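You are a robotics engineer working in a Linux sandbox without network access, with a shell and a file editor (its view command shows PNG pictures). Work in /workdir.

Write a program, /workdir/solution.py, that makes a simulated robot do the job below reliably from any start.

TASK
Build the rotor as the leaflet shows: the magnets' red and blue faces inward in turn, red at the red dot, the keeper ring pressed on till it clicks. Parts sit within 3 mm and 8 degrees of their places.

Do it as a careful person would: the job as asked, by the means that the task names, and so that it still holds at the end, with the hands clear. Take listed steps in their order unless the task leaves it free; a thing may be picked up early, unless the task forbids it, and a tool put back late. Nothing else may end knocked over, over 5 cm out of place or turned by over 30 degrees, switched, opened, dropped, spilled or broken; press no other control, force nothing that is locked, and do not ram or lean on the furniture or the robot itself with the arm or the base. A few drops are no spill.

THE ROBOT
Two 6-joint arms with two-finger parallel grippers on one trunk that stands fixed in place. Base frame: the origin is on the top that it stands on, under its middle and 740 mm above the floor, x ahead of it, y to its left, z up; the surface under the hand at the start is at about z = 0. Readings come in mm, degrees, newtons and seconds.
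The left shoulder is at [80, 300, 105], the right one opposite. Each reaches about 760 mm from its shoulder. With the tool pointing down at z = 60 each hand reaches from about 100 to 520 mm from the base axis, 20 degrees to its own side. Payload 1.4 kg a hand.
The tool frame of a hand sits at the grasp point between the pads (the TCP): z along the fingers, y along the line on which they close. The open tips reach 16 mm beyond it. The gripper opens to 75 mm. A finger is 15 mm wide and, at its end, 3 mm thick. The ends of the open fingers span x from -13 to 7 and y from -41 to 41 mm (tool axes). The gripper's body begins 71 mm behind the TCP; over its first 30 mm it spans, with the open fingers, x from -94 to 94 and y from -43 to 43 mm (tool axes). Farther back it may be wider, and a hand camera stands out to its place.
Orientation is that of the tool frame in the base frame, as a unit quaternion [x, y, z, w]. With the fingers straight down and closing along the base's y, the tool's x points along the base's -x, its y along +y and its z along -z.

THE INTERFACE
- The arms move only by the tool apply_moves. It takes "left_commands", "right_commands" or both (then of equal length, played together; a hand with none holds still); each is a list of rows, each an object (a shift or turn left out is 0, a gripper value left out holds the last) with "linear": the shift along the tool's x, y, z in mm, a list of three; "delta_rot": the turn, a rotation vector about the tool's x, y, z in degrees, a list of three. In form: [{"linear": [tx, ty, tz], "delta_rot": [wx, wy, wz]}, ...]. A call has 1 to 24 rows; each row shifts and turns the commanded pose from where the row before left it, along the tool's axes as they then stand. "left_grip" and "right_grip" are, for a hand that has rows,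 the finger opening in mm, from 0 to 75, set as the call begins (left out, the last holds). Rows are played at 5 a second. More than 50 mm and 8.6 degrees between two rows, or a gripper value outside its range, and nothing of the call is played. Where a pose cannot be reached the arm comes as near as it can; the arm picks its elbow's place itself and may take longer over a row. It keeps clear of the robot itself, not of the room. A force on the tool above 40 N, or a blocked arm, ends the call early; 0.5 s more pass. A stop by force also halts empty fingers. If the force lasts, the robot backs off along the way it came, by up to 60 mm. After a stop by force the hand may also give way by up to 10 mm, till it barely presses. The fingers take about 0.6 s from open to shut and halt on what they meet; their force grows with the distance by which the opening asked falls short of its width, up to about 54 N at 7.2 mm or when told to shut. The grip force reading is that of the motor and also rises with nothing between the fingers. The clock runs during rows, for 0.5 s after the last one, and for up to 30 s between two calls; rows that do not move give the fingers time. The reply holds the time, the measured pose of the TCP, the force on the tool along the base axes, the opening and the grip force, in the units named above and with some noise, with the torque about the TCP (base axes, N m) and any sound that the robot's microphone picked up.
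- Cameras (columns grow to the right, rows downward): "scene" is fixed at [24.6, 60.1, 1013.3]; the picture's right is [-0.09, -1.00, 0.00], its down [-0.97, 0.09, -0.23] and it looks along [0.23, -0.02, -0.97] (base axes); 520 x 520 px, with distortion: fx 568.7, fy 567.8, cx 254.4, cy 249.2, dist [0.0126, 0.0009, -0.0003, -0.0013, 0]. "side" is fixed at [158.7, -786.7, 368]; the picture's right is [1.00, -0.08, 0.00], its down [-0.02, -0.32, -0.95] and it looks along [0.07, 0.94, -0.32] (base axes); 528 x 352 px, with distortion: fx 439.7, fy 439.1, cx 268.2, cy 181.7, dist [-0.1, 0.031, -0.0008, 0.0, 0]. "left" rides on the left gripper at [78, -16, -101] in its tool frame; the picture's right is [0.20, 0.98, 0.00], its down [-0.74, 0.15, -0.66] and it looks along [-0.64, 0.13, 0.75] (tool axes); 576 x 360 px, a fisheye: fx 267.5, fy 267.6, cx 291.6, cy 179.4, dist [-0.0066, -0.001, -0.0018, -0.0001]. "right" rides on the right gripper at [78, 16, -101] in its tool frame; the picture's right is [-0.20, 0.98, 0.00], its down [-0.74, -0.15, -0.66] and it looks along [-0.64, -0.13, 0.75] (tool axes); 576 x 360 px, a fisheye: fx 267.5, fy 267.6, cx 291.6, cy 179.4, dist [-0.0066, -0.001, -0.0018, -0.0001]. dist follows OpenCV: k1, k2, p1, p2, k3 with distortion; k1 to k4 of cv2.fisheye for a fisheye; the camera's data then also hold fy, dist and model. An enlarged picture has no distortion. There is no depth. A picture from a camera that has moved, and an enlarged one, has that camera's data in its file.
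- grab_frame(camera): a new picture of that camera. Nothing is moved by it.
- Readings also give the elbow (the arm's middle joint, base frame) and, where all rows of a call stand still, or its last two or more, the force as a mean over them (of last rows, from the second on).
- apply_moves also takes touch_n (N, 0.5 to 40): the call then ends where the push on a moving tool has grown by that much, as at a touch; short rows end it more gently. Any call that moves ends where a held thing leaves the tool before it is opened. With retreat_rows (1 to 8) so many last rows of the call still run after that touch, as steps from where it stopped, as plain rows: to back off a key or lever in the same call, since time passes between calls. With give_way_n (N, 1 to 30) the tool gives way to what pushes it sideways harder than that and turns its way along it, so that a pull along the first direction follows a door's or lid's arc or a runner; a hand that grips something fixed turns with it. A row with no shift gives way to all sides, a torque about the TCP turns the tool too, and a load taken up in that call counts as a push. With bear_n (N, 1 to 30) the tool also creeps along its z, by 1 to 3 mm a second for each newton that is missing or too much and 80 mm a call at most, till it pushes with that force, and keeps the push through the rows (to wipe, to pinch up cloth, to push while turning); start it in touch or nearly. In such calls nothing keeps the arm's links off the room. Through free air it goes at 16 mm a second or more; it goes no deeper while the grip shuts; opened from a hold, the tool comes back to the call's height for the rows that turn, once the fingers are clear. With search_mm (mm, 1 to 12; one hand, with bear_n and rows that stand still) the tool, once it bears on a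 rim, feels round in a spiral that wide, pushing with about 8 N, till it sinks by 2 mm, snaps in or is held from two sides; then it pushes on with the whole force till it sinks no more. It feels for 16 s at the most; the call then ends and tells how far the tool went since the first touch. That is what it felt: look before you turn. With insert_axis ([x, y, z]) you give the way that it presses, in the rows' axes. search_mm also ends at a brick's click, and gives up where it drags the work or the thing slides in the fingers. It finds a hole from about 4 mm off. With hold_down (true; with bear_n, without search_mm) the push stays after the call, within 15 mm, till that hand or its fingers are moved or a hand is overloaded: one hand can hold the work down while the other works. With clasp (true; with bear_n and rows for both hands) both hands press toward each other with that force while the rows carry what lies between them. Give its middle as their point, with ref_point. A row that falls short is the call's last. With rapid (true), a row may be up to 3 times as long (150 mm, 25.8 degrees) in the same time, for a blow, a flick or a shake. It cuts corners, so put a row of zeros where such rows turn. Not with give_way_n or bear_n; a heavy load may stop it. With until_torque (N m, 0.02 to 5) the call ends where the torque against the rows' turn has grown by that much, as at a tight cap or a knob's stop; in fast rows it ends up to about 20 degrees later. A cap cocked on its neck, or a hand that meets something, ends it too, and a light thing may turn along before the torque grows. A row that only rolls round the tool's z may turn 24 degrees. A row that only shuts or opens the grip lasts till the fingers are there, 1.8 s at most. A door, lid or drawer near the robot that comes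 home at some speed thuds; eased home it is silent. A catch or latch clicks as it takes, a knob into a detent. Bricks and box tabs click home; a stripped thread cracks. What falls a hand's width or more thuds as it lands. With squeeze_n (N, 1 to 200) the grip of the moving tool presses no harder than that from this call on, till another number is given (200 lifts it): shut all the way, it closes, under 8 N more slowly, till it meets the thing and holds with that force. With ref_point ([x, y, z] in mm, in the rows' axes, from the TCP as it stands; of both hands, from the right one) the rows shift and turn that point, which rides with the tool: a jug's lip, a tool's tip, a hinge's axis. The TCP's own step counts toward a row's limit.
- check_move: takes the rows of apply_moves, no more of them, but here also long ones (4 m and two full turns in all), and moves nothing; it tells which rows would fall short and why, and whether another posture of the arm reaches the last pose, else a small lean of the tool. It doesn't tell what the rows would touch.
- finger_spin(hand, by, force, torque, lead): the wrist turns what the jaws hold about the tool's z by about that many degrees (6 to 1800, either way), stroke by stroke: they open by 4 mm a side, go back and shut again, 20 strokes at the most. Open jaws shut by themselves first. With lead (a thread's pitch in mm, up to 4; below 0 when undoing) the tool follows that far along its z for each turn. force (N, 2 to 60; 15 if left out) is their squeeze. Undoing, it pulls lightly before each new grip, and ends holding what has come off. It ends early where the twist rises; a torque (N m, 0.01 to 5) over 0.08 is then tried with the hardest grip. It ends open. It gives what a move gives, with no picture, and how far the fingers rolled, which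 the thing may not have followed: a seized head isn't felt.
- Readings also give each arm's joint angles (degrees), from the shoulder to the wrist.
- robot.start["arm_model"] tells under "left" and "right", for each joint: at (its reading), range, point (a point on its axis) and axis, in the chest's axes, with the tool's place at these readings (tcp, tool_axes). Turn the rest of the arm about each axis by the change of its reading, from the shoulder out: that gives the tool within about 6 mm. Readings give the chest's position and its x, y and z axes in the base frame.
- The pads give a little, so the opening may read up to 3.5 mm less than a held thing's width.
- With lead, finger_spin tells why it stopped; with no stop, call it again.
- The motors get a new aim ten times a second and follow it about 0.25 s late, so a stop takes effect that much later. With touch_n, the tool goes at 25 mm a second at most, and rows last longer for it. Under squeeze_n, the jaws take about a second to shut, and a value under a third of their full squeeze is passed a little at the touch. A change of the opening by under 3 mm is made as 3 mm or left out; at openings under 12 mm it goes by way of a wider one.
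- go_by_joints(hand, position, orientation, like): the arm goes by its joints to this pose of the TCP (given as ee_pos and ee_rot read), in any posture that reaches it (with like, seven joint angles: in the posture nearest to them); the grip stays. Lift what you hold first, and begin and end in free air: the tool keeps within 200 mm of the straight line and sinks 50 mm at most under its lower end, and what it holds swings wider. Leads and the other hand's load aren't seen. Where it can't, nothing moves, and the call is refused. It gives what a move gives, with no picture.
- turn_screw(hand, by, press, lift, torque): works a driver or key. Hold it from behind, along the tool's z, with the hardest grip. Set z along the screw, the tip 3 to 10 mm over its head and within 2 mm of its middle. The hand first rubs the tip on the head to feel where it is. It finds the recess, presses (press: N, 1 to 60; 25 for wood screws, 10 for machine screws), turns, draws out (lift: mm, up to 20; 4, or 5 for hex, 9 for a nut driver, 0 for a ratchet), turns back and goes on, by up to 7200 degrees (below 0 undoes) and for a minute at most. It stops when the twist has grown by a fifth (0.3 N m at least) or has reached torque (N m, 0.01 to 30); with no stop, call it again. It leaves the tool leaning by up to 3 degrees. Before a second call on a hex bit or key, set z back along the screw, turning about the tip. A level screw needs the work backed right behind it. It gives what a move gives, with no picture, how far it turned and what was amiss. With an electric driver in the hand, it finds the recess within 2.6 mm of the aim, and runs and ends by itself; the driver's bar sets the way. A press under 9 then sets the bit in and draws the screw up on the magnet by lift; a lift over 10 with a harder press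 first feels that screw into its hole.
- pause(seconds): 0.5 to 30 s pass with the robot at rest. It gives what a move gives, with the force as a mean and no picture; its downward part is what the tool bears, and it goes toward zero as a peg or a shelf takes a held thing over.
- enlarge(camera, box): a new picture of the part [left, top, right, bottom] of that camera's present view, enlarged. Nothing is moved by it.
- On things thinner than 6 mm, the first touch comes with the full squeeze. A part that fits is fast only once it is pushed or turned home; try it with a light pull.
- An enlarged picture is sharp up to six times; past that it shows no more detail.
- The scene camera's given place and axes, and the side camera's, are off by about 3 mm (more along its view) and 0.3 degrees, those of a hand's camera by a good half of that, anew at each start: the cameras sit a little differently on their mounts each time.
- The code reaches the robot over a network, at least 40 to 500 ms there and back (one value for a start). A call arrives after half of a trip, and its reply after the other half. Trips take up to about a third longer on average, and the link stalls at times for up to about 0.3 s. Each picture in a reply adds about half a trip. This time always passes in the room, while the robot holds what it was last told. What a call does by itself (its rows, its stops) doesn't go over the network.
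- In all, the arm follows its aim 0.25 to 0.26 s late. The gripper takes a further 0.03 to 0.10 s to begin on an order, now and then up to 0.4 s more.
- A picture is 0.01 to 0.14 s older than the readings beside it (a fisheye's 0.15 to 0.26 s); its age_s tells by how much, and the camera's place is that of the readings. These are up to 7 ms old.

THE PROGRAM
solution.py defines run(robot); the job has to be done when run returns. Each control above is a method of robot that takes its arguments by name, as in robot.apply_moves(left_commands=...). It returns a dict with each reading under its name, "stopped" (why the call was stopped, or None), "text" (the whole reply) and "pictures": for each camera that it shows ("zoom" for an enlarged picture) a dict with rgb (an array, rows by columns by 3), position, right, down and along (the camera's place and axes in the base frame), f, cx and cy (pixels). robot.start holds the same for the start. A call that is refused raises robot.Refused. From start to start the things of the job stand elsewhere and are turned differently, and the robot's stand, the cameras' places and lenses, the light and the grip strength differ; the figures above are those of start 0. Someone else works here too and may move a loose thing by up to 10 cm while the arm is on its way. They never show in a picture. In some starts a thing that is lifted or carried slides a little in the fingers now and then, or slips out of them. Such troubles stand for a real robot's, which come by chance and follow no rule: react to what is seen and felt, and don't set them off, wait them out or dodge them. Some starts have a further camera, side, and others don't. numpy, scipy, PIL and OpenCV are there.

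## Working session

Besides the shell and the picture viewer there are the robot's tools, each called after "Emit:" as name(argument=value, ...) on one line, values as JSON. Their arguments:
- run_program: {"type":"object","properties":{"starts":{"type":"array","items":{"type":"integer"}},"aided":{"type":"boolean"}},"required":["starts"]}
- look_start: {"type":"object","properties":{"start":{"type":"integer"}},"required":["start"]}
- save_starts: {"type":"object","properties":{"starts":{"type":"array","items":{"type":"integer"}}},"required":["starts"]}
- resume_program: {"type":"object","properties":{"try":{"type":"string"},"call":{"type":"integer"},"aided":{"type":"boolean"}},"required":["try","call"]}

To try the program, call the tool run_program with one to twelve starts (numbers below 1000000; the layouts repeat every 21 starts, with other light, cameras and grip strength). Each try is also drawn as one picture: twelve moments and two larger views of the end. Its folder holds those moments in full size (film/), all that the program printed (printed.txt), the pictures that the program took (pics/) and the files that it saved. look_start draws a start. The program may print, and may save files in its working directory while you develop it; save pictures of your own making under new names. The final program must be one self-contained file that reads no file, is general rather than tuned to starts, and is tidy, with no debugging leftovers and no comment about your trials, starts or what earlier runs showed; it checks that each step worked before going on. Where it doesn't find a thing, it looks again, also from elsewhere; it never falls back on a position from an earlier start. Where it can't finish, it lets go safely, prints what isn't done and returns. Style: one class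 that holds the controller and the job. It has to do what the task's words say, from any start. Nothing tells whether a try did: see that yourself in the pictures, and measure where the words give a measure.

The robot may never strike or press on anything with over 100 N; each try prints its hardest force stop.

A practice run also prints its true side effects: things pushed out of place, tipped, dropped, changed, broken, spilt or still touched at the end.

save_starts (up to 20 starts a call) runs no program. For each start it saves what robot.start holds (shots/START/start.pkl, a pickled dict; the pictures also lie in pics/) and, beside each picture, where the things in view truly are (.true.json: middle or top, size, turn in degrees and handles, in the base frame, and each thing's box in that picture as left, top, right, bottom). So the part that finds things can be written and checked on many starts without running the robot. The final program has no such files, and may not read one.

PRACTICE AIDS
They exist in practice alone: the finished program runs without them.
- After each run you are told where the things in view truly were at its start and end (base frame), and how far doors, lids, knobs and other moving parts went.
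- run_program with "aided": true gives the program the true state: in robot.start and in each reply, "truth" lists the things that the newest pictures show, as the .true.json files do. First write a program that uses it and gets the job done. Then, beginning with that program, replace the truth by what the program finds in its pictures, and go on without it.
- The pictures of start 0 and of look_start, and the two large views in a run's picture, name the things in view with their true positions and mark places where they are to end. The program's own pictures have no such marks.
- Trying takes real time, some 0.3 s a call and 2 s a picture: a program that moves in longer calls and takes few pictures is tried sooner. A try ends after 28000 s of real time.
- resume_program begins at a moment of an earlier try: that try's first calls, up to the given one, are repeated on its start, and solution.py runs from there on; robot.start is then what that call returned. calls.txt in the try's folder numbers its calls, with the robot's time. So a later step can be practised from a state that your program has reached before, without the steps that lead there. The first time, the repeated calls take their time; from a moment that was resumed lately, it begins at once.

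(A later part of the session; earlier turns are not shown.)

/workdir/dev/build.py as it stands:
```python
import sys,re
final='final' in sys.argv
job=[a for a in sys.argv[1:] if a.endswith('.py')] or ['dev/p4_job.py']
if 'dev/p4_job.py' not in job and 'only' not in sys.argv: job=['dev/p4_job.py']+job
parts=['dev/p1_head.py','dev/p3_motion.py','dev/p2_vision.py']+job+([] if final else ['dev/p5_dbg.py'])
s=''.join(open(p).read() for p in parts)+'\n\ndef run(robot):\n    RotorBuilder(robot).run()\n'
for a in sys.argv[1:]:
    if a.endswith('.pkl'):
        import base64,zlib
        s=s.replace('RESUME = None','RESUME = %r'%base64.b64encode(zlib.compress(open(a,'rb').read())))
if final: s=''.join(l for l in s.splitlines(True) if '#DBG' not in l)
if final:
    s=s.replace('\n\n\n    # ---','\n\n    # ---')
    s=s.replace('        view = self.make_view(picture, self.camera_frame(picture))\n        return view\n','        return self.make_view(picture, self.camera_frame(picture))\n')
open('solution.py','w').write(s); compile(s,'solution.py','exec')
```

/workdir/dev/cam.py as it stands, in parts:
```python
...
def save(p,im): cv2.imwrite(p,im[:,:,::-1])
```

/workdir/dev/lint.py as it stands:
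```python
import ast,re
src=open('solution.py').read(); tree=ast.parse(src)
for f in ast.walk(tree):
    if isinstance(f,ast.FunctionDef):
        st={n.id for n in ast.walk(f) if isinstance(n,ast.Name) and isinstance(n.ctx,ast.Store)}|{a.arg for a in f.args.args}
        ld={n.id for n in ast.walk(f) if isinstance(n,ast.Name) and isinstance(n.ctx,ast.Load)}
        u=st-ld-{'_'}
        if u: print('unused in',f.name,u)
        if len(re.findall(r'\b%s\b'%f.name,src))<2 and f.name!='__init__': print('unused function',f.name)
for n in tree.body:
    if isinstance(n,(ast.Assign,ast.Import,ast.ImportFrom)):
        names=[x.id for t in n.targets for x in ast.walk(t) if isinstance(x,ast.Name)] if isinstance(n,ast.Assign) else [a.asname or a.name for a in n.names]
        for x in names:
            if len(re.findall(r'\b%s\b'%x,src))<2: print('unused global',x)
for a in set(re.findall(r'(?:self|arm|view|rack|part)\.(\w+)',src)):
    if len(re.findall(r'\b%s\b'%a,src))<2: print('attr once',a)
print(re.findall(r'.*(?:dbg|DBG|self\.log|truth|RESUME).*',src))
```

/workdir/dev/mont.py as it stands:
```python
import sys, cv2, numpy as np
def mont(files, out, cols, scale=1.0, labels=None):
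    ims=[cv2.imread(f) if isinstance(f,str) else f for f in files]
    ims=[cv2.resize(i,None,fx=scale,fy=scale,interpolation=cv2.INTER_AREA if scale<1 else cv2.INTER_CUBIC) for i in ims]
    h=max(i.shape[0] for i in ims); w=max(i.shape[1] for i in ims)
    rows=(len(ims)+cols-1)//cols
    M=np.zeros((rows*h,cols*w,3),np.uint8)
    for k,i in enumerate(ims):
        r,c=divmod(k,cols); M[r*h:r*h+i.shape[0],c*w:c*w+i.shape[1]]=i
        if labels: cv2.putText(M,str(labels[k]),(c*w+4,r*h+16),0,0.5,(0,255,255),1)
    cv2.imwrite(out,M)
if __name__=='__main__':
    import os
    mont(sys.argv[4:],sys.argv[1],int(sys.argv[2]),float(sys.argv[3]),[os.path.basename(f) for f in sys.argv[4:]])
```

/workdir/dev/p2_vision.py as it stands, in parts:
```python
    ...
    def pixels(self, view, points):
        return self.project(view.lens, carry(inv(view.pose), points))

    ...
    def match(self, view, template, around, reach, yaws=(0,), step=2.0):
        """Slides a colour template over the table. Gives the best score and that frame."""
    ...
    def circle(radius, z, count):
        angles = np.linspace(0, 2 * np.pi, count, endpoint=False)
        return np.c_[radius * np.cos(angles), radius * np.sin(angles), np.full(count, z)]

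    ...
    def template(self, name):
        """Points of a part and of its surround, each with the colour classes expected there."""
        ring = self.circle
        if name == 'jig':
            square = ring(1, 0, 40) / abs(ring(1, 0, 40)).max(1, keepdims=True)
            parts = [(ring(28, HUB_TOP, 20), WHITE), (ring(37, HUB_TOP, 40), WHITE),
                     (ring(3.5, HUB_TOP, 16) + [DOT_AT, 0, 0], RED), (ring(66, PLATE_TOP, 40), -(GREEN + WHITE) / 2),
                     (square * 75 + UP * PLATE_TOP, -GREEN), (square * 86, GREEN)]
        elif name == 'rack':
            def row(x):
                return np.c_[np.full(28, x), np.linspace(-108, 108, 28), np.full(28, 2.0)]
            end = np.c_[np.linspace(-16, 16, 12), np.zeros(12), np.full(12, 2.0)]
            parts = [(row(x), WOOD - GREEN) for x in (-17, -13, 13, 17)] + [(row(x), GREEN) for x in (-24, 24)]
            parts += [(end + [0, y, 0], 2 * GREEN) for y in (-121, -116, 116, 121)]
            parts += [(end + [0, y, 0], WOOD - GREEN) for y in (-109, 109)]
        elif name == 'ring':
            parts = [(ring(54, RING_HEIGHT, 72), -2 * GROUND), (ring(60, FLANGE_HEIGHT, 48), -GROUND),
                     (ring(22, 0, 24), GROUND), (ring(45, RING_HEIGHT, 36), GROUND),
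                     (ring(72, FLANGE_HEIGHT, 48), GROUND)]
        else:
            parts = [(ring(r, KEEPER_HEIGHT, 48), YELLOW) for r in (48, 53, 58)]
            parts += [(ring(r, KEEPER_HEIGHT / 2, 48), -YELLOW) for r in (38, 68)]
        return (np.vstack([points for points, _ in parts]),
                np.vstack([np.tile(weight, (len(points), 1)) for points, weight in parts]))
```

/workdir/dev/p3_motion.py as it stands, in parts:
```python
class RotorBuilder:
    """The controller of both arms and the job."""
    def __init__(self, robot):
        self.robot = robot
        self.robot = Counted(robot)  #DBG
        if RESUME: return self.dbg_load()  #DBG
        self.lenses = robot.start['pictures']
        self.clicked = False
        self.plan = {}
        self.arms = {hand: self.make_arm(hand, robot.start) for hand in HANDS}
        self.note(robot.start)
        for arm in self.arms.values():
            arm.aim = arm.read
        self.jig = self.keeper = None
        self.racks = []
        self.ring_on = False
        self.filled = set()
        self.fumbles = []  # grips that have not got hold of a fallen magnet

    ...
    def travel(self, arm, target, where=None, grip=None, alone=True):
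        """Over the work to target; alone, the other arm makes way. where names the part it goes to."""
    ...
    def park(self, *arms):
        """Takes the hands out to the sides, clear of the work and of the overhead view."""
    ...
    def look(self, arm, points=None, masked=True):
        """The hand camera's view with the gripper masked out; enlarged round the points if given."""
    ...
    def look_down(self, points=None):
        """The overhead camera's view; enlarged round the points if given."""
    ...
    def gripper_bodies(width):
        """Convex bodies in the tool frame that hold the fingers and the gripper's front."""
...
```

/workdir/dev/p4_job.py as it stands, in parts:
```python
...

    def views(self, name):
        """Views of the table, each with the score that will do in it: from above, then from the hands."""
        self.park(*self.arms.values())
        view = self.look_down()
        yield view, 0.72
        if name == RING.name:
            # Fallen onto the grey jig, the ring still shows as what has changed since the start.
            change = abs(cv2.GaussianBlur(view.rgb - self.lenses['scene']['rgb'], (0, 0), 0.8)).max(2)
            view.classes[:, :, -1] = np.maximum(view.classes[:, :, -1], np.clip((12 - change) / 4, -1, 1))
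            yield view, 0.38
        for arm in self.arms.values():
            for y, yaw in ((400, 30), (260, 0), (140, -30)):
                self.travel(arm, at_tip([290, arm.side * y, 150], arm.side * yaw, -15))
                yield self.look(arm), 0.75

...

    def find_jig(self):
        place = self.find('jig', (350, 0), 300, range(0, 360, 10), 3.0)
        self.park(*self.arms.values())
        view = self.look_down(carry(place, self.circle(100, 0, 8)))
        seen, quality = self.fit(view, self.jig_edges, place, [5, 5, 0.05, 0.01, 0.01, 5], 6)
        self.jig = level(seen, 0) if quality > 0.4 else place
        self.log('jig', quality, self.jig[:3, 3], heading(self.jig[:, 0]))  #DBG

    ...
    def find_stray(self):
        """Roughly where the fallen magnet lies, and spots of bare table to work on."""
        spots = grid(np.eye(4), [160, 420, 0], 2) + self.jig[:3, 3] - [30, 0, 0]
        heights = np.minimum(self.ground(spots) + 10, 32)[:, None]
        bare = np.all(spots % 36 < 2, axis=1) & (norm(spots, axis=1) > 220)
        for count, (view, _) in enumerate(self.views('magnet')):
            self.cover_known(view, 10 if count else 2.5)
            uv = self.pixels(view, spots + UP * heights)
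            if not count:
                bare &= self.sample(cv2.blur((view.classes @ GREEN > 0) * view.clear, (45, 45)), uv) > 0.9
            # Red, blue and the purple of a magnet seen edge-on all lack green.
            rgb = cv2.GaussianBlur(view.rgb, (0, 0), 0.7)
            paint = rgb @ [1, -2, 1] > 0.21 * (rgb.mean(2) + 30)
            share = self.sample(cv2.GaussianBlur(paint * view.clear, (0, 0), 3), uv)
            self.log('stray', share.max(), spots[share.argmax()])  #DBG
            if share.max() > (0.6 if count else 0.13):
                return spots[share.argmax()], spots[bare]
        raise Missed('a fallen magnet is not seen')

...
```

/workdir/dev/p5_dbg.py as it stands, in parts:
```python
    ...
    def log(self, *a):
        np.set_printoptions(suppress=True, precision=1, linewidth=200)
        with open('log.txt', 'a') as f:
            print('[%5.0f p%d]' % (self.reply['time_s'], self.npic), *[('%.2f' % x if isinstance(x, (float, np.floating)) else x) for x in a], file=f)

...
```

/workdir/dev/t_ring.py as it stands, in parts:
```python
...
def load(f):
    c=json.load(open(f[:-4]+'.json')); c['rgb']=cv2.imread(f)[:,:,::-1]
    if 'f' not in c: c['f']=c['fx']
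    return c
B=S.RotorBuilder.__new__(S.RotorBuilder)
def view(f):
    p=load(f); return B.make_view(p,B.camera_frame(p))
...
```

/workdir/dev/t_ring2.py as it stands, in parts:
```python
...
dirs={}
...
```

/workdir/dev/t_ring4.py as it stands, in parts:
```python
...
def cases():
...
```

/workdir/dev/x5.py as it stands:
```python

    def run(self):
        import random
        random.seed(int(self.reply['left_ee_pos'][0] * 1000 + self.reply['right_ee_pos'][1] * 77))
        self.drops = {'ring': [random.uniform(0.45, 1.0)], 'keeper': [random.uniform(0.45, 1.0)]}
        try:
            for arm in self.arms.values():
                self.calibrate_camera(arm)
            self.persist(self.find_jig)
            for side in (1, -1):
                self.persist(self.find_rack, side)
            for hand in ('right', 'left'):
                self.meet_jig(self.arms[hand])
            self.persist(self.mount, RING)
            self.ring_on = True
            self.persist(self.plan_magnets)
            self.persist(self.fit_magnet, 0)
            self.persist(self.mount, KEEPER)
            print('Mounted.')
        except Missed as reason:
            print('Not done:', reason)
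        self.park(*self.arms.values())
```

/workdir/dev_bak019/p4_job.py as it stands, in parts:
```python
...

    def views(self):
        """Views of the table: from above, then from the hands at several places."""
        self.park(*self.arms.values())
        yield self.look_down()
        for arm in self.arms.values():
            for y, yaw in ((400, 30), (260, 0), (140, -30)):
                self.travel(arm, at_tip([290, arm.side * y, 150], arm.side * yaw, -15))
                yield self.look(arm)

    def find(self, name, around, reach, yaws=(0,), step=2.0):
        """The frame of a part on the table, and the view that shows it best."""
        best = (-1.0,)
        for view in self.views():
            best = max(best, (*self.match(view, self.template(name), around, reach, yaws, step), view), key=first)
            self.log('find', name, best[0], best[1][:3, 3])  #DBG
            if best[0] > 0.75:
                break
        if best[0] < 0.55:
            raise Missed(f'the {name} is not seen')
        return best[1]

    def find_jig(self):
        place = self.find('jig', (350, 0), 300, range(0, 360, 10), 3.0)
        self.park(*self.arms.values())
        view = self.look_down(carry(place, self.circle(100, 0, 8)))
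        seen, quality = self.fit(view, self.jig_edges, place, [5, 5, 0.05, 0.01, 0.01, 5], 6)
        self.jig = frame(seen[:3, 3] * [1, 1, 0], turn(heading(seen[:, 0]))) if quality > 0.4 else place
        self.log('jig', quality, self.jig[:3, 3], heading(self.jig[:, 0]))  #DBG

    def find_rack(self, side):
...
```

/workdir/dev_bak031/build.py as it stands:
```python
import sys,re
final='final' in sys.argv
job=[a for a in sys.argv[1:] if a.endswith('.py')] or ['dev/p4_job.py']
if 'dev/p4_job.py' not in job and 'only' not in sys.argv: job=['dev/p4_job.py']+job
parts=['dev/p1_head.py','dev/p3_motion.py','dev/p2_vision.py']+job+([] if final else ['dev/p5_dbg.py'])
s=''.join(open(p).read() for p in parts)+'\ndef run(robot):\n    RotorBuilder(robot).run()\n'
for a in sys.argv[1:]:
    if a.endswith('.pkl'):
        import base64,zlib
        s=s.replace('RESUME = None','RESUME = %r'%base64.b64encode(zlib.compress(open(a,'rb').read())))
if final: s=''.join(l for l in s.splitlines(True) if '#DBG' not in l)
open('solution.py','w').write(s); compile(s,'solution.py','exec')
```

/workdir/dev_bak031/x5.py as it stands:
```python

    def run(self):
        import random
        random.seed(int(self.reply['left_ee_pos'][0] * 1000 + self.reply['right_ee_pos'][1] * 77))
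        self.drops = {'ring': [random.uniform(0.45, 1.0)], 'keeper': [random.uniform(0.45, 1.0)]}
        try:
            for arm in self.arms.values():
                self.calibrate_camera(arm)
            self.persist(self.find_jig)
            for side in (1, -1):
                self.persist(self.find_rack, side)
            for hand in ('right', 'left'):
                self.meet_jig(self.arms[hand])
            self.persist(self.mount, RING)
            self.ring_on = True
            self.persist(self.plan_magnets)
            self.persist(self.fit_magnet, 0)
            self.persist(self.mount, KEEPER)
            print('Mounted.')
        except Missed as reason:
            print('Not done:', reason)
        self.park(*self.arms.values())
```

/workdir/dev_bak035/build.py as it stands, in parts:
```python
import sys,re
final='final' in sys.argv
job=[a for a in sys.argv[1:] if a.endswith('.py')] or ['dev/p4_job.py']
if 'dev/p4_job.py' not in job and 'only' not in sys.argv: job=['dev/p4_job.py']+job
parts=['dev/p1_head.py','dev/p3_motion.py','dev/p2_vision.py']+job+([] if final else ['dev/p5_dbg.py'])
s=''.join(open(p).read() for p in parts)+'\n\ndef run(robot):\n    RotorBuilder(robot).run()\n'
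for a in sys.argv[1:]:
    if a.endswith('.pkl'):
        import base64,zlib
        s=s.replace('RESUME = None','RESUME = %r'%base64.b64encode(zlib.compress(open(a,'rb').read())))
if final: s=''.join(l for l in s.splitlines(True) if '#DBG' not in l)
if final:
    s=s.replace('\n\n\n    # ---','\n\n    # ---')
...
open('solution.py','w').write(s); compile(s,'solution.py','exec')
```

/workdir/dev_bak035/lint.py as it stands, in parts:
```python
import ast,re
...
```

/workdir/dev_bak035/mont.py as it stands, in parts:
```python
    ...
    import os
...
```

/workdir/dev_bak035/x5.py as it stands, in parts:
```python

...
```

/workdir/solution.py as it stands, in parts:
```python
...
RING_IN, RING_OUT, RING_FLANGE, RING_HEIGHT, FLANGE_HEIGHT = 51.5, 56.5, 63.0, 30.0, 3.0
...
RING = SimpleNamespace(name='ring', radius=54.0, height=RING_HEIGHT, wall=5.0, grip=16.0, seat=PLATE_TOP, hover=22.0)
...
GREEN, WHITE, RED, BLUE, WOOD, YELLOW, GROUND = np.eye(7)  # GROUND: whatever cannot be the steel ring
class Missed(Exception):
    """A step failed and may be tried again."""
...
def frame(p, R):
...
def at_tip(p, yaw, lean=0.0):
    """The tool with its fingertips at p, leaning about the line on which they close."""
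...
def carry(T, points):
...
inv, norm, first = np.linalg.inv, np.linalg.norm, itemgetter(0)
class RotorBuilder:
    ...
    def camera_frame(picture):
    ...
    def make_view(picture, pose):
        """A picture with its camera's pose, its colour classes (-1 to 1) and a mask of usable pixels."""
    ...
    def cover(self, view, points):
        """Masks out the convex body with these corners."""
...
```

```bash
cd /workdir && python3 - <<'E'
import re
def sub(path,a,b):
    s=open(path).read(); assert s.count(a)==1,(path,a,s.count(a)); open(path,'w').write(s.replace(a,b))
sub('dev/p2_vision.py',"""            parts = [(ring(54, RING_HEIGHT, 72), -2 * GROUND), (ring(60, FLANGE_HEIGHT, 48), -GROUND),
                     (ring(22, 0, 24), GROUND), (ring(45, RING_HEIGHT, 36), GROUND),
                     (ring(72, FLANGE_HEIGHT, 48), GROUND)]
""","""            parts = [(ring(54, RING_HEIGHT, 72), -1.5 * GROUND), (ring(60, FLANGE_HEIGHT, 48), -0.7 * GROUND),
                     (ring(22, 0, 24), GREEN), (ring(45, RING_HEIGHT, 48), GREEN), (ring(72, FLANGE_HEIGHT, 60), GREEN)]
""")
E
python3 dev/build.py final; python3 dev/lint.py; awk 'length>120' solution.py
cat > dev/t_ring5.py <<'E'
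import sys; sys.path.insert(0,'dev')
from t_ring2 import *
def blank(v,pts):
    m=np.zeros(v.clear.shape,np.float32)
    cv2.fillConvexPoly(m,cv2.convexHull(B.pixels(v,pts).round().astype(np.int32)),1)
    v.classes[m>0]=[1,-1,-1,-1,-1,-1,1]
def box(p,h): return S.carry(p,S.CORNERS*[*h,20]+[0,0,15])
files={s:f[1] for s,f in dirs.items()}
files.update({s:f'shots/{s}/pics/000_scene.png' for s in range(1000,1060)})
def work(s):
    f=files[s]; out=[s]
    v=view(f); t=B.template('jig'); a,J=B.match(v,t,(350,0),300,range(0,360,10),3.0)
    blank(v,box(J,(85,85))); out+=[a,B.match(v,t,(350,0),300,range(0,360,10),3.0)[0]]
    for side in (1,-1):
        v=view(f); t=B.template('rack'); a,p=B.match(v,t,J[:2,3]+[0,side*260],200,range(-6,7,3))
        blank(v,box(p,(28,120))); out+=[a,B.match(v,t,J[:2,3]+[0,side*260],200,range(-90,90,6),3)[0]]
    for n in ('ring','keeper'):
        v=view(f); t=B.template(n); a,p=B.match(v,t,(350,0),520)
        blank(v,np.vstack([S.carry(p,B.circle(68,z,16)) for z in (0,32)])); out+=[a,B.match(v,t,(350,0),520)[0]]
    c=0
    if s<1000:
        v=view(dirs[s][4]); r=view(f)
        ch=abs(cv2.GaussianBlur(v.rgb-r.rgb,(0,0),0.8)).max(2)
        v.classes=np.maximum(v.classes,np.clip((12-ch)/4,-1,1)[:,:,None])
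        c=B.match(v,B.template('ring'),(350,0),520)[0]
    return out+[c]
if __name__=='__main__':
    R=np.array(Pool(2).map(work,sorted(files))); np.save('dev/scores5.npy',R)
    np.set_printoptions(suppress=True,precision=2,linewidth=170)
    for name,Q in (('parked',R[R[:,0]<1000]),('start',R[R[:,0]>=1000])):
        print(name)
        for k,n in enumerate(('jig','rackL','rackR','ring','keeper')):
            o=np.argsort(Q[:,1+2*k])[:5]; p=np.argsort(-Q[:,2+2*k])[:3]
            print(' ',n,Q[o,1+2*k],Q[o,0].astype(int),'false',Q[p,2+2*k],Q[p,0].astype(int))
    o=np.argsort(-R[:,-1])[:8]; print('change false',R[o,-1],R[o,0].astype(int))
E
time python3 dev/t_ring5.py
```

```text
[]
parked
  jig [0.75 0.81 0.81 0.83 0.85] [14 25 16 69 41] false [0.48 0.43 0.41] [33 19 15]
  rackL [0.78 0.79 0.8  0.81 0.81] [67 40 35 64 25] false [0.3  0.24 0.23] [25 71 44]
  rackR [0.77 0.8  0.8  0.81 0.81] [66 67 40  7 25] false [0.38 0.33 0.29] [71  1 25]
  ring [0.67 0.71 0.71 0.75 0.76] [54 96 37 33 75] false [0.36 0.33 0.32] [81 56 13]
  keeper [0.87 0.99 0.99 0.99 0.99] [14 35 67 66 11] false [0.15 0.12 0.12] [77 71 67]
start
  jig [0.74 0.8  0.82 0.83 0.86] [1045 1001 1048 1054 1039] false [0.47 0.42 0.41] [1048 1037 1005]
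  rackL [0.54 0.54 0.55 0.56 0.6 ] [1041 1022 1042 1005 1038] false [0.36 0.31 0.31] [1026 1006 1054]
  rackR [0.56 0.56 0.6  0.63 0.65] [1037 1016 1014 1012 1052] false [0.39 0.36 0.36] [1028 1050 1006]
  ring [0.33 0.41 0.65 0.65 0.71] [1041 1020 1009 1011 1002] false [0.43 0.41 0.39] [1031 1050 1039]
  keeper [0.87 0.92 0.95 0.96 0.98] [1027 1025 1046 1028 1006] false [0.13 0.11 0.09] [1005 1012 1002]
change false [0.4  0.4  0.35 0.33 0.32 0.32 0.3  0.29] [ 78  12  64  25  67  15  50 107]
real	2m53.411s
user	5m19.112s
sys	0m10.167s
```

```bash
cd /workdir && diff final_033.py solution.py; cat > dev/t_ring6.py <<'E'
import sys; sys.path.insert(0,'dev')
from t_ring2 import *
from mont import mont
ims=[];lab=[]
for s in (78,12,64,25):
    v=view(dirs[s][4]); r=view(dirs[s][1])
    ch=abs(cv2.GaussianBlur(v.rgb-r.rgb,(0,0),0.8)).max(2)
    v.classes=np.maximum(v.classes,np.clip((12-ch)/4,-1,1)[:,:,None])
    a,p=B.match(v,B.template('ring'),(350,0),520)
    im=cv2.cvtColor(((v.classes[:,:,-1]+1)*127).astype(np.uint8),cv2.COLOR_GRAY2BGR)
    cv2.circle(im,tuple(int(x) for x in B.pixels(v,p[None,:3,3])[0]),34,(0,0,255),2)
    ims.append(im); lab.append('%d %.2f %s'%(s,a,p[:2,3])); print(lab[-1],dirs[s][4])
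for s in (1041,1020,1022,1037):
    ims.append(cv2.imread(f'shots/{s}/pics/000_scene.png')); lab.append(s)
mont(ims,'dev/m.png',4,0.62,lab)
E
python3 dev/t_ring6.py
```

```text
698,700c698,699
<             parts = [(ring(54, RING_HEIGHT, 72), -2 * GROUND), (ring(60, FLANGE_HEIGHT, 48), -GROUND),
<                      (ring(22, 0, 24), GROUND), (ring(45, RING_HEIGHT, 36), GROUND),
<                      (ring(72, FLANGE_HEIGHT, 48), GROUND)]
---
>             parts = [(ring(54, RING_HEIGHT, 72), -1.5 * GROUND), (ring(60, FLANGE_HEIGHT, 48), -0.7 * GROUND),
>                      (ring(22, 0, 24), GREEN), (ring(45, RING_HEIGHT, 48), GREEN), (ring(72, FLANGE_HEIGHT, 60), GREEN)]
78 0.40 [ 240. -520.] runs/035_start78/pics/016_scene.png
12 0.40 [  26. -484.] runs/027_start12/pics/017_scene.png
64 0.35 [ 158. -454.] runs/033_start64/pics/017_scene.png
25 0.33 [ 192. -490.] runs/021_start25/pics/016_scene.png
```

View /workdir/dev/m.png

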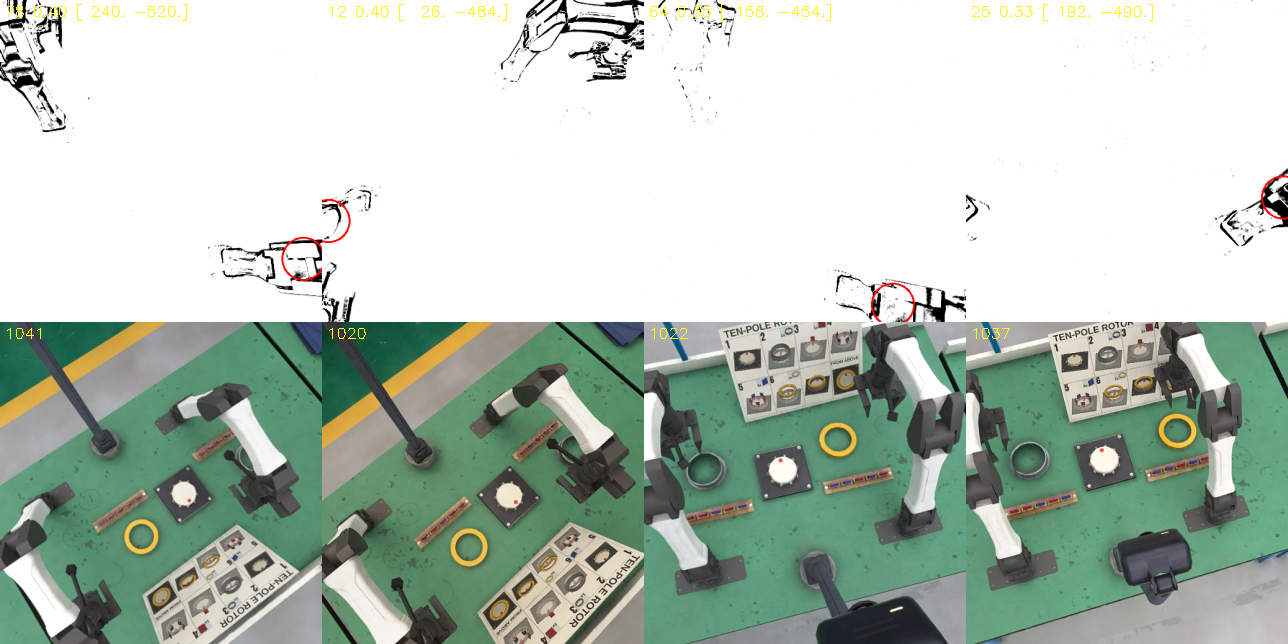

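```bash
cd /workdir && python3 - <<'E'
def sub(path,a,b):
    s=open(path).read(); assert s.count(a)==1,(path,a,s.count(a)); open(path,'w').write(s.replace(a,b))
s=open('dev/p4_job.py').read()
i=s.index('    def views(self, name):'); j=s.index('    def find_jig(self):')
new='''    def views(self):
        """Views of the table: from above, then from the hands."""
        self.park(*self.arms.values())
        view = self.look_down()
        self.overview = self.overview or view
        yield view
        for arm in self.arms.values():
            for y, yaw in ((400, 30), (260, 0), (140, -30)):
                self.travel(arm, at_tip([290, arm.side * y, 150], arm.side * yaw, -15))
                yield self.look(arm)

    def find(self, name, around, reach, yaws=(0,), step=2.0):
        """The frame of a part on the table."""
        for count, view in enumerate(self.views()):
            score, place = self.match(view, self.template(name), around, reach, yaws, step)
            self.log('find', name, score, place[:3, 3])  #DBG
            if score > (0.62 if count else 0.52):
                return place
            if name == RING.name and not count:
                # Fallen onto the grey jig, the ring still shows there as what has changed since the first look.
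                change = abs(cv2.GaussianBlur(view.rgb - self.overview.rgb, (0, 0), 0.8)).max(2)
                view.classes = np.maximum(view.classes, np.clip((12 - change) / 4, -1, 1)[:, :, None])
                score, place = self.match(view, self.template(name), self.jig[:2, 3], 160)
                self.log('find changed', name, score, place[:3, 3])  #DBG
                if score > 0.25:
                    return place
        raise Missed(f'the {name} is not seen')

'''
open('dev/p4_job.py','w').write(s[:i]+new+s[j:])
sub('dev/p4_job.py',"for count, (view, _) in enumerate(self.views('magnet')):","for count, view in enumerate(self.views()):")
sub('dev/p3_motion.py',"        self.jig = self.keeper = None\n","        self.jig = self.keeper = None\n        self.overview = None  # the first view from above with the hands out of the way\n")
E
grep -n "self.views(" dev/p*.py dev/x[567].py; python3 dev/build.py final; python3 dev/lint.py; awk 'length>120' solution.py
echo "lowest keeper scores in logs:"; grep -h "find keeper" runs/02[0-8]*/log.txt runs/03*/log.txt | awk '{for(i=1;i<=NF;i++) if($i=="keeper") print $(i+1)}' | sort -n | head -8 | tr '\n' ' '; echo
cat > dev/t_ring7.py <<'E'
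import sys,pickle; sys.path.insert(0,'dev')
from t_ring4 import *
from types import SimpleNamespace
def finder(f,ref):
    b=S.RotorBuilder.__new__(S.RotorBuilder); b.overview=view(ref)
    b.jig=B.match(b.overview,B.template('jig'),(350,0),300,range(0,360,10),3.0)[1]
    b.views=lambda: iter([view(f)]); return b
def dropped(c):
    d,f,true=c
    try: return round(float(np.linalg.norm(finder(f,d+'/pics/002_scene.png').find('ring',(350,0),520)[:2,3]-true[:2])))
    except S.Missed: return None
def false_change(s):
    b=finder(dirs[s][4],dirs[s][1]); v=view(dirs[s][4])
    ch=abs(cv2.GaussianBlur(v.rgb-b.overview.rgb,(0,0),0.8)).max(2)
    v.classes=np.maximum(v.classes,np.clip((12-ch)/4,-1,1)[:,:,None])
    return B.match(v,B.template('ring'),b.jig[:2,3],160)[0]
def hand(s):
    st=pickle.load(open(f'shots/{s}/start.pkl','rb')); out=[]
    for h in S.HANDS:
        tr=json.load(open(f'shots/{s}/pics/000_scene.true.json'))['things']
        p=st['pictures'][h]; v=B.make_view(p,B.camera_frame(p))
        tool=S.frame(st[h+'_ee_pos'],S.Rotation.from_quat(st[h+'_ee_rot']).as_matrix())
        for body in B.gripper_bodies(75): B.cover(v,S.carry(tool,body))
        for n,k in (('ring','steel'),('keeper','keeper')):
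            t=[x['centre'][:2] for x in tr if x['name'].startswith(k)]
            a,q=B.match(v,B.template(n),(350,0),520)
            if t: out.append((n=='ring',np.linalg.norm(q[:2,3]-t[0])<60,a))
    return out
if __name__=='__main__':
    np.set_printoptions(suppress=True,precision=2,linewidth=170); P=Pool(2)
    print('dropped ring, mm off:',P.map(dropped,cases()))
    print('false near the jig:',np.sort(P.map(false_change,sorted(dirs)))[-5:])
    print('96:',finder(dirs[96][4],dirs[96][1]).find('ring',(350,0),520)[:2,3])
    H=np.array(sum(P.map(hand,range(1000,1042)),[]))
    for r in (1,0):
        Q=H[H[:,0]==r]; print('hand ring' if r else 'hand keeper','true',np.percentile(Q[Q[:,1]==1,2],[0,10,25,50]),'false',np.sort(Q[Q[:,1]==0,2])[-5:])
E
python3 dev/t_ring7.py
```

```text
dev/p4_job.py:17:        for count, view in enumerate(self.views()):
dev/p4_job.py:532:        for count, view in enumerate(self.views()):
[]
lowest keeper scores in logs:
0.73 0.74 0.74 0.74 0.74 0.74 0.74 0.74 
dropped ring, mm off: [12, 5, 6, 7, 6, 11, 10, 6, 11, 4, 10]
false near the jig: [-0.02 -0.02 -0.02  0.01  0.16]
96: [358. 424.]
hand ring true [0.56 0.7  0.73 0.77] false [0.32 0.32 0.32 0.32 0.33]
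hand keeper true [0.39 0.86 0.95 0.99] false [0.41 0.42 0.42 0.46 0.5 ]
```

```bash
cd /workdir && python3 dev/build.py dev/x5.py && echo built
```

```text
built
```

Emit:
run_program(starts=[96,54,37,2], aided=true)

```text
start 96: the program ran to its end; ended at 252 s after 149 calls; force stops 0; side effects: none; picture: runs/039_start96/film.png
truly, at the start (base frame, mm): steel rotor ring middle [357.0, 422.0, 15.0], turned 172.0 degrees; rotor magnet middle [235.0, 435.0, 20.0], turned -90.0 degrees; rotor magnet middle [235.0, 395.0, 20.0], turned -90.0 degrees; rotor magnet middle [235.0, 355.0, 20.0], turned 90.0 degrees; rotor magnet middle [235.0, 315.0, 20.0], turned -90.0 degrees; rotor magnet middle [235.0, 275.0, 20.0], turned 90.0 degrees; rotor magnet middle [235.0, -15.0, 20.0], turned 90.0 degrees; rotor magnet middle [235.0, -55.0, 20.0], turned 90.0 degrees; rotor magnet middle [235.0, -95.0, 20.0], turned -90.0 degrees; rotor magnet middle [235.0, -135.0, 20.0], turned 90.0 degrees; rotor magnet middle [235.0, -175.0, 20.0], turned -90.0 degrees; keeper ring middle [356.0, -85.0, 6.0], turned -46.0 degrees; leaflet middle [618.0, 14.0, 133.0], turned -90.0 degrees
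truly, at the end (base frame, mm): steel rotor ring middle [320.0, 130.0, 25.0], turned 172.0 degrees; rotor magnet middle [235.0, 435.0, 20.0], turned -90.0 degrees; rotor magnet middle [235.0, 395.0, 20.0], turned -90.0 degrees; rotor magnet middle [235.0, 355.0, 20.0], turned 90.0 degrees; rotor magnet middle [235.0, 315.0, 20.0], turned -90.0 degrees; rotor magnet middle [367.0, 130.0, 25.0], turned -91.0 degrees; rotor magnet middle [235.0, -15.0, 20.0], turned 90.0 degrees; rotor magnet middle [235.0, -55.0, 20.0], turned 90.0 degrees; rotor magnet middle [235.0, -95.0, 20.0], turned -90.0 degrees; rotor magnet middle [235.0, -135.0, 20.0], turned 90.0 degrees; rotor magnet middle [235.0, -175.0, 20.0], turned -90.0 degrees; keeper ring middle [320.0, 130.0, 41.0], turned -69.0 degrees; long axle middle [235.0, -865.0, 101.0], turned -90.0 degrees; planet carrier middle [-5.0, -830.0, 19.0], turned -90.0 degrees; rotor bell middle [235.0, -950.0, 34.0], turned -90.0 degrees
Mounted.

start 54: the program ran to its end; ended at 236 s after 144 calls; force stops 0; side effects: none; picture: runs/039_start54/film.png
truly, at the start (base frame, mm): steel rotor ring middle [357.0, 422.0, 15.0], turned 172.0 degrees; rotor magnet middle [235.0, 435.0, 20.0], turned -90.0 degrees; rotor magnet middle [235.0, 395.0, 20.0], turned -90.0 degrees; rotor magnet middle [235.0, 355.0, 20.0], turned 90.0 degrees; rotor magnet middle [235.0, 315.0, 20.0], turned -90.0 degrees; rotor magnet middle [235.0, 275.0, 20.0], turned 90.0 degrees; rotor magnet middle [235.0, -15.0, 20.0], turned 90.0 degrees; rotor magnet middle [235.0, -55.0, 20.0], turned 90.0 degrees; rotor magnet middle [235.0, -95.0, 20.0], turned -90.0 degrees; rotor magnet middle [235.0, -135.0, 20.0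], turned 90.0 degrees; rotor magnet middle [235.0, -175.0, 20.0], turned -90.0 degrees; keeper ring middle [356.0, -85.0, 6.0], turned -46.0 degrees; leaflet middle [618.0, 14.0, 133.0], turned -90.0 degrees
truly, at the end (base frame, mm): steel rotor ring middle [320.0, 130.0, 25.0], turned 173.0 degrees; rotor magnet middle [235.0, 435.0, 20.0], turned -90.0 degrees; rotor magnet middle [235.0, 395.0, 20.0], turned -90.0 degrees; rotor magnet middle [235.0, 355.0, 20.0], turned 90.0 degrees; rotor magnet middle [235.0, 315.0, 20.0], turned -90.0 degrees; rotor magnet middle [367.0, 130.0, 25.0], turned -90.0 degrees; rotor magnet middle [235.0, -15.0, 20.0], turned 90.0 degrees; rotor magnet middle [235.0, -55.0, 20.0], turned 90.0 degrees; rotor magnet middle [235.0, -95.0, 20.0], turned -90.0 degrees; rotor magnet middle [235.0, -135.0, 20.0], turned 90.0 degrees; rotor magnet middle [235.0, -175.0, 20.0], turned -90.0 degrees; keeper ring middle [320.0, 130.0, 41.0], turned -67.0 degrees; long axle middle [235.0, -865.0, 101.0], turned -90.0 degrees; planet carrier middle [-5.0, -830.0, 19.0], turned -90.0 degrees; rotor bell middle [235.0, -950.0, 34.0], turned -90.0 degrees
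Mounted.

start 37: the program ran to its end; ended at 283 s after 142 calls; force stops 0; side effects: none; picture: runs/039_start37/film.png
truly, at the start (base frame, mm): steel rotor ring middle [379.0, 251.0, 15.0], turned -97.0 degrees; rotor magnet middle [235.0, 335.0, 20.0], turned -90.0 degrees; rotor magnet middle [235.0, 295.0, 20.0], turned -90.0 degrees; rotor magnet middle [235.0, 255.0, 20.0], turned 90.0 degrees; rotor magnet middle [235.0, 215.0, 20.0], turned -90.0 degrees; rotor magnet middle [235.0, 175.0, 20.0], turned 90.0 degrees; rotor magnet middle [235.0, -115.0, 20.0], turned 90.0 degrees; rotor magnet middle [235.0, -155.0, 20.0], turned 90.0 degrees; rotor magnet middle [235.0, -195.0, 20.0], turned -90.0 degrees; rotor magnet middle [235.0, -235.0, 20.0], turned 90.0 degrees; rotor magnet middle [235.0, -275.0, 20.0], turned -90.0 degrees; keeper ring middle [350.0, -258.0, 6.0], turned 123.0 degrees; leaflet middle [618.0, -4.0, 133.0], turned -102.0 degrees
truly, at the end (base frame, mm): steel rotor ring middle [320.0, 30.0, 25.0], turned -62.0 degrees; rotor magnet middle [235.0, 335.0, 20.0], turned -90.0 degrees; rotor magnet middle [235.0, 295.0, 20.0], turned -90.0 degrees; rotor magnet middle [235.0, 255.0, 20.0], turned 90.0 degrees; rotor magnet middle [235.0, 215.0, 20.0], turned -90.0 degrees; rotor magnet middle [235.0, 175.0, 20.0], turned 90.0 degrees; rotor magnet middle [235.0, -115.0, 20.0], turned 90.0 degrees; rotor magnet middle [235.0, -155.0, 20.0], turned 90.0 degrees; rotor magnet middle [235.0, -195.0, 20.0], turned -90.0 degrees; rotor magnet middle [367.0, 30.0, 25.0], turned -89.0 degrees; rotor magnet middle [235.0, -275.0, 20.0], turned -90.0 degrees; keeper ring middle [320.0, 30.0, 41.0], turned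 93.0 degrees
Mounted.

start 2: the program ran to its end; ended at 245 s after 139 calls; force stops 0; side effects: none; picture: runs/039_start2/film.png
truly, at the start (base frame, mm): steel rotor ring middle [396.0, 283.0, 15.0], turned 35.0 degrees; rotor magnet middle [235.0, 335.0, 20.0], turned -90.0 degrees; rotor magnet middle [235.0, 295.0, 20.0], turned -90.0 degrees; rotor magnet middle [235.0, 255.0, 20.0], turned 90.0 degrees; rotor magnet middle [235.0, 215.0, 20.0], turned -90.0 degrees; rotor magnet middle [235.0, 175.0, 20.0], turned 90.0 degrees; rotor magnet middle [235.0, -115.0, 20.0], turned 90.0 degrees; rotor magnet middle [235.0, -155.0, 20.0], turned 90.0 degrees; rotor magnet middle [235.0, -195.0, 20.0], turned -90.0 degrees; rotor magnet middle [235.0, -235.0, 20.0], turned 90.0 degrees; rotor magnet middle [235.0, -275.0, 20.0], turned -90.0 degrees; keeper ring middle [381.0, -209.0, 6.0], turned -125.0 degrees; leaflet middle [611.0, 14.0, 133.0], turned -92.0 degrees
truly, at the end (base frame, mm): steel rotor ring middle [320.0, 30.0, 25.0], turned 1.0 degrees; rotor magnet middle [235.0, 335.0, 20.0], turned -90.0 degrees; rotor magnet middle [235.0, 295.0, 20.0], turned -90.0 degrees; rotor magnet middle [235.0, 255.0, 20.0], turned 90.0 degrees; rotor magnet middle [235.0, 215.0, 20.0], turned -90.0 degrees; rotor magnet middle [235.0, 175.0, 20.0], turned 90.0 degrees; rotor magnet middle [235.0, -115.0, 20.0], turned 90.0 degrees; rotor magnet middle [235.0, -155.0, 20.0], turned 90.0 degrees; rotor magnet middle [235.0, -195.0, 20.0], turned -90.0 degrees; rotor magnet middle [368.0, 30.0, 25.0], turned -91.0 degrees; rotor magnet middle [235.0, -275.0, 20.0], turned -90.0 degrees; keeper ring middle [320.0, 30.0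, 41.0], turned -117.0 degrees
Mounted.
```

```bash
cd /workdir && python3 dev/build.py final && python3 dev/lint.py; awk 'length>120' solution.py; cp solution.py final_037.py; md5sum solution.py; for d in runs/036_*; do echo $d; grep -h "DROP\|find ring\|find changed\|find keeper\|MISSED" $d/log.txt | cut -c1-110; done
```

```text
[]
07f1bb99d960093831ddfc660700b34f  solution.py
runs/036_*grep: runs/036_*/log.txt: No such file or directory
```

```bash
cd /workdir && mv final_037.py final_040.py; ls runs | cut -d_ -f1 | uniq | tail -5 | tr '\n' ' '; echo; for d in runs/039_*; do echo $d; grep -h "DROP\|find ring\|find changed\|find keeper\|MISSED" $d/log.txt | cut -c1-90; done; md5sum solution.py final_040.py
```

```text
032 033 034 035 039 
runs/039_start2
[   25 p9] find ring 0.87 [402. 284.   0.]
[   47 p12] DROP ring 0.89
[   51 p12] MISSED dropped on purpose
[   60 p13] find ring 0.26 [ 36. 436.   0.]
[   60 p13] find changed ring 0.38 [341.9  60.6   0. ]
[  167 p36] find keeper 1.00 [ 386. -208.    0.]
[  185 p39] DROP keeper 0.52
[  188 p39] MISSED dropped on purpose
[  197 p40] find keeper 1.00 [356. -90.   0.]
runs/039_start37
[   29 p9] find ring 0.71 [386. 252.   0.]
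[   54 p12] DROP ring 0.75
[   58 p12] MISSED dropped on purpose
[   68 p13] find ring 0.31 [ 216. -516.    0.]
[   68 p13] find changed ring 0.32 [341.5 104.4   0. ]
[  195 p35] find keeper 1.00 [ 354. -258.    0.]
[  218 p38] DROP keeper 0.52
[  222 p38] MISSED dropped on purpose
[  231 p39] find keeper 1.00 [ 332. -116.    0.]
runs/039_start54
[   25 p9] find ring 0.68 [352. 420.   0.]
[   46 p12] DROP ring 0.84
[   50 p12] MISSED dropped on purpose
[   58 p13] find ring 0.22 [318. 194.   0.]
[   58 p13] find changed ring 0.38 [319.9 194.6   0. ]
[  155 p37] find keeper 1.00 [354. -86.   0.]
[  173 p40] DROP keeper 0.69
[  177 p40] MISSED dropped on purpose
[  186 p41] find keeper 0.89 [334.  74.   0.]
runs/039_start96
[   25 p9] find ring 0.71 [358. 424.   0.]
[   48 p12] DROP ring 0.72
[   52 p12] MISSED dropped on purpose
[   60 p13] find ring 0.32 [334. 222.   0.]
[   60 p13] find changed ring 0.42 [334.2 221.9   0. ]
[  159 p36] find keeper 1.00 [356. -80.   0.]
[  180 p39] DROP keeper 0.85
[  184 p39] MISSED dropped on purpose
[  193 p40] find keeper 0.92 [342.  78.   0.]
07f1bb99d960093831ddfc660700b34f  solution.py
07f1bb99d960093831ddfc660700b34f  final_040.py
```

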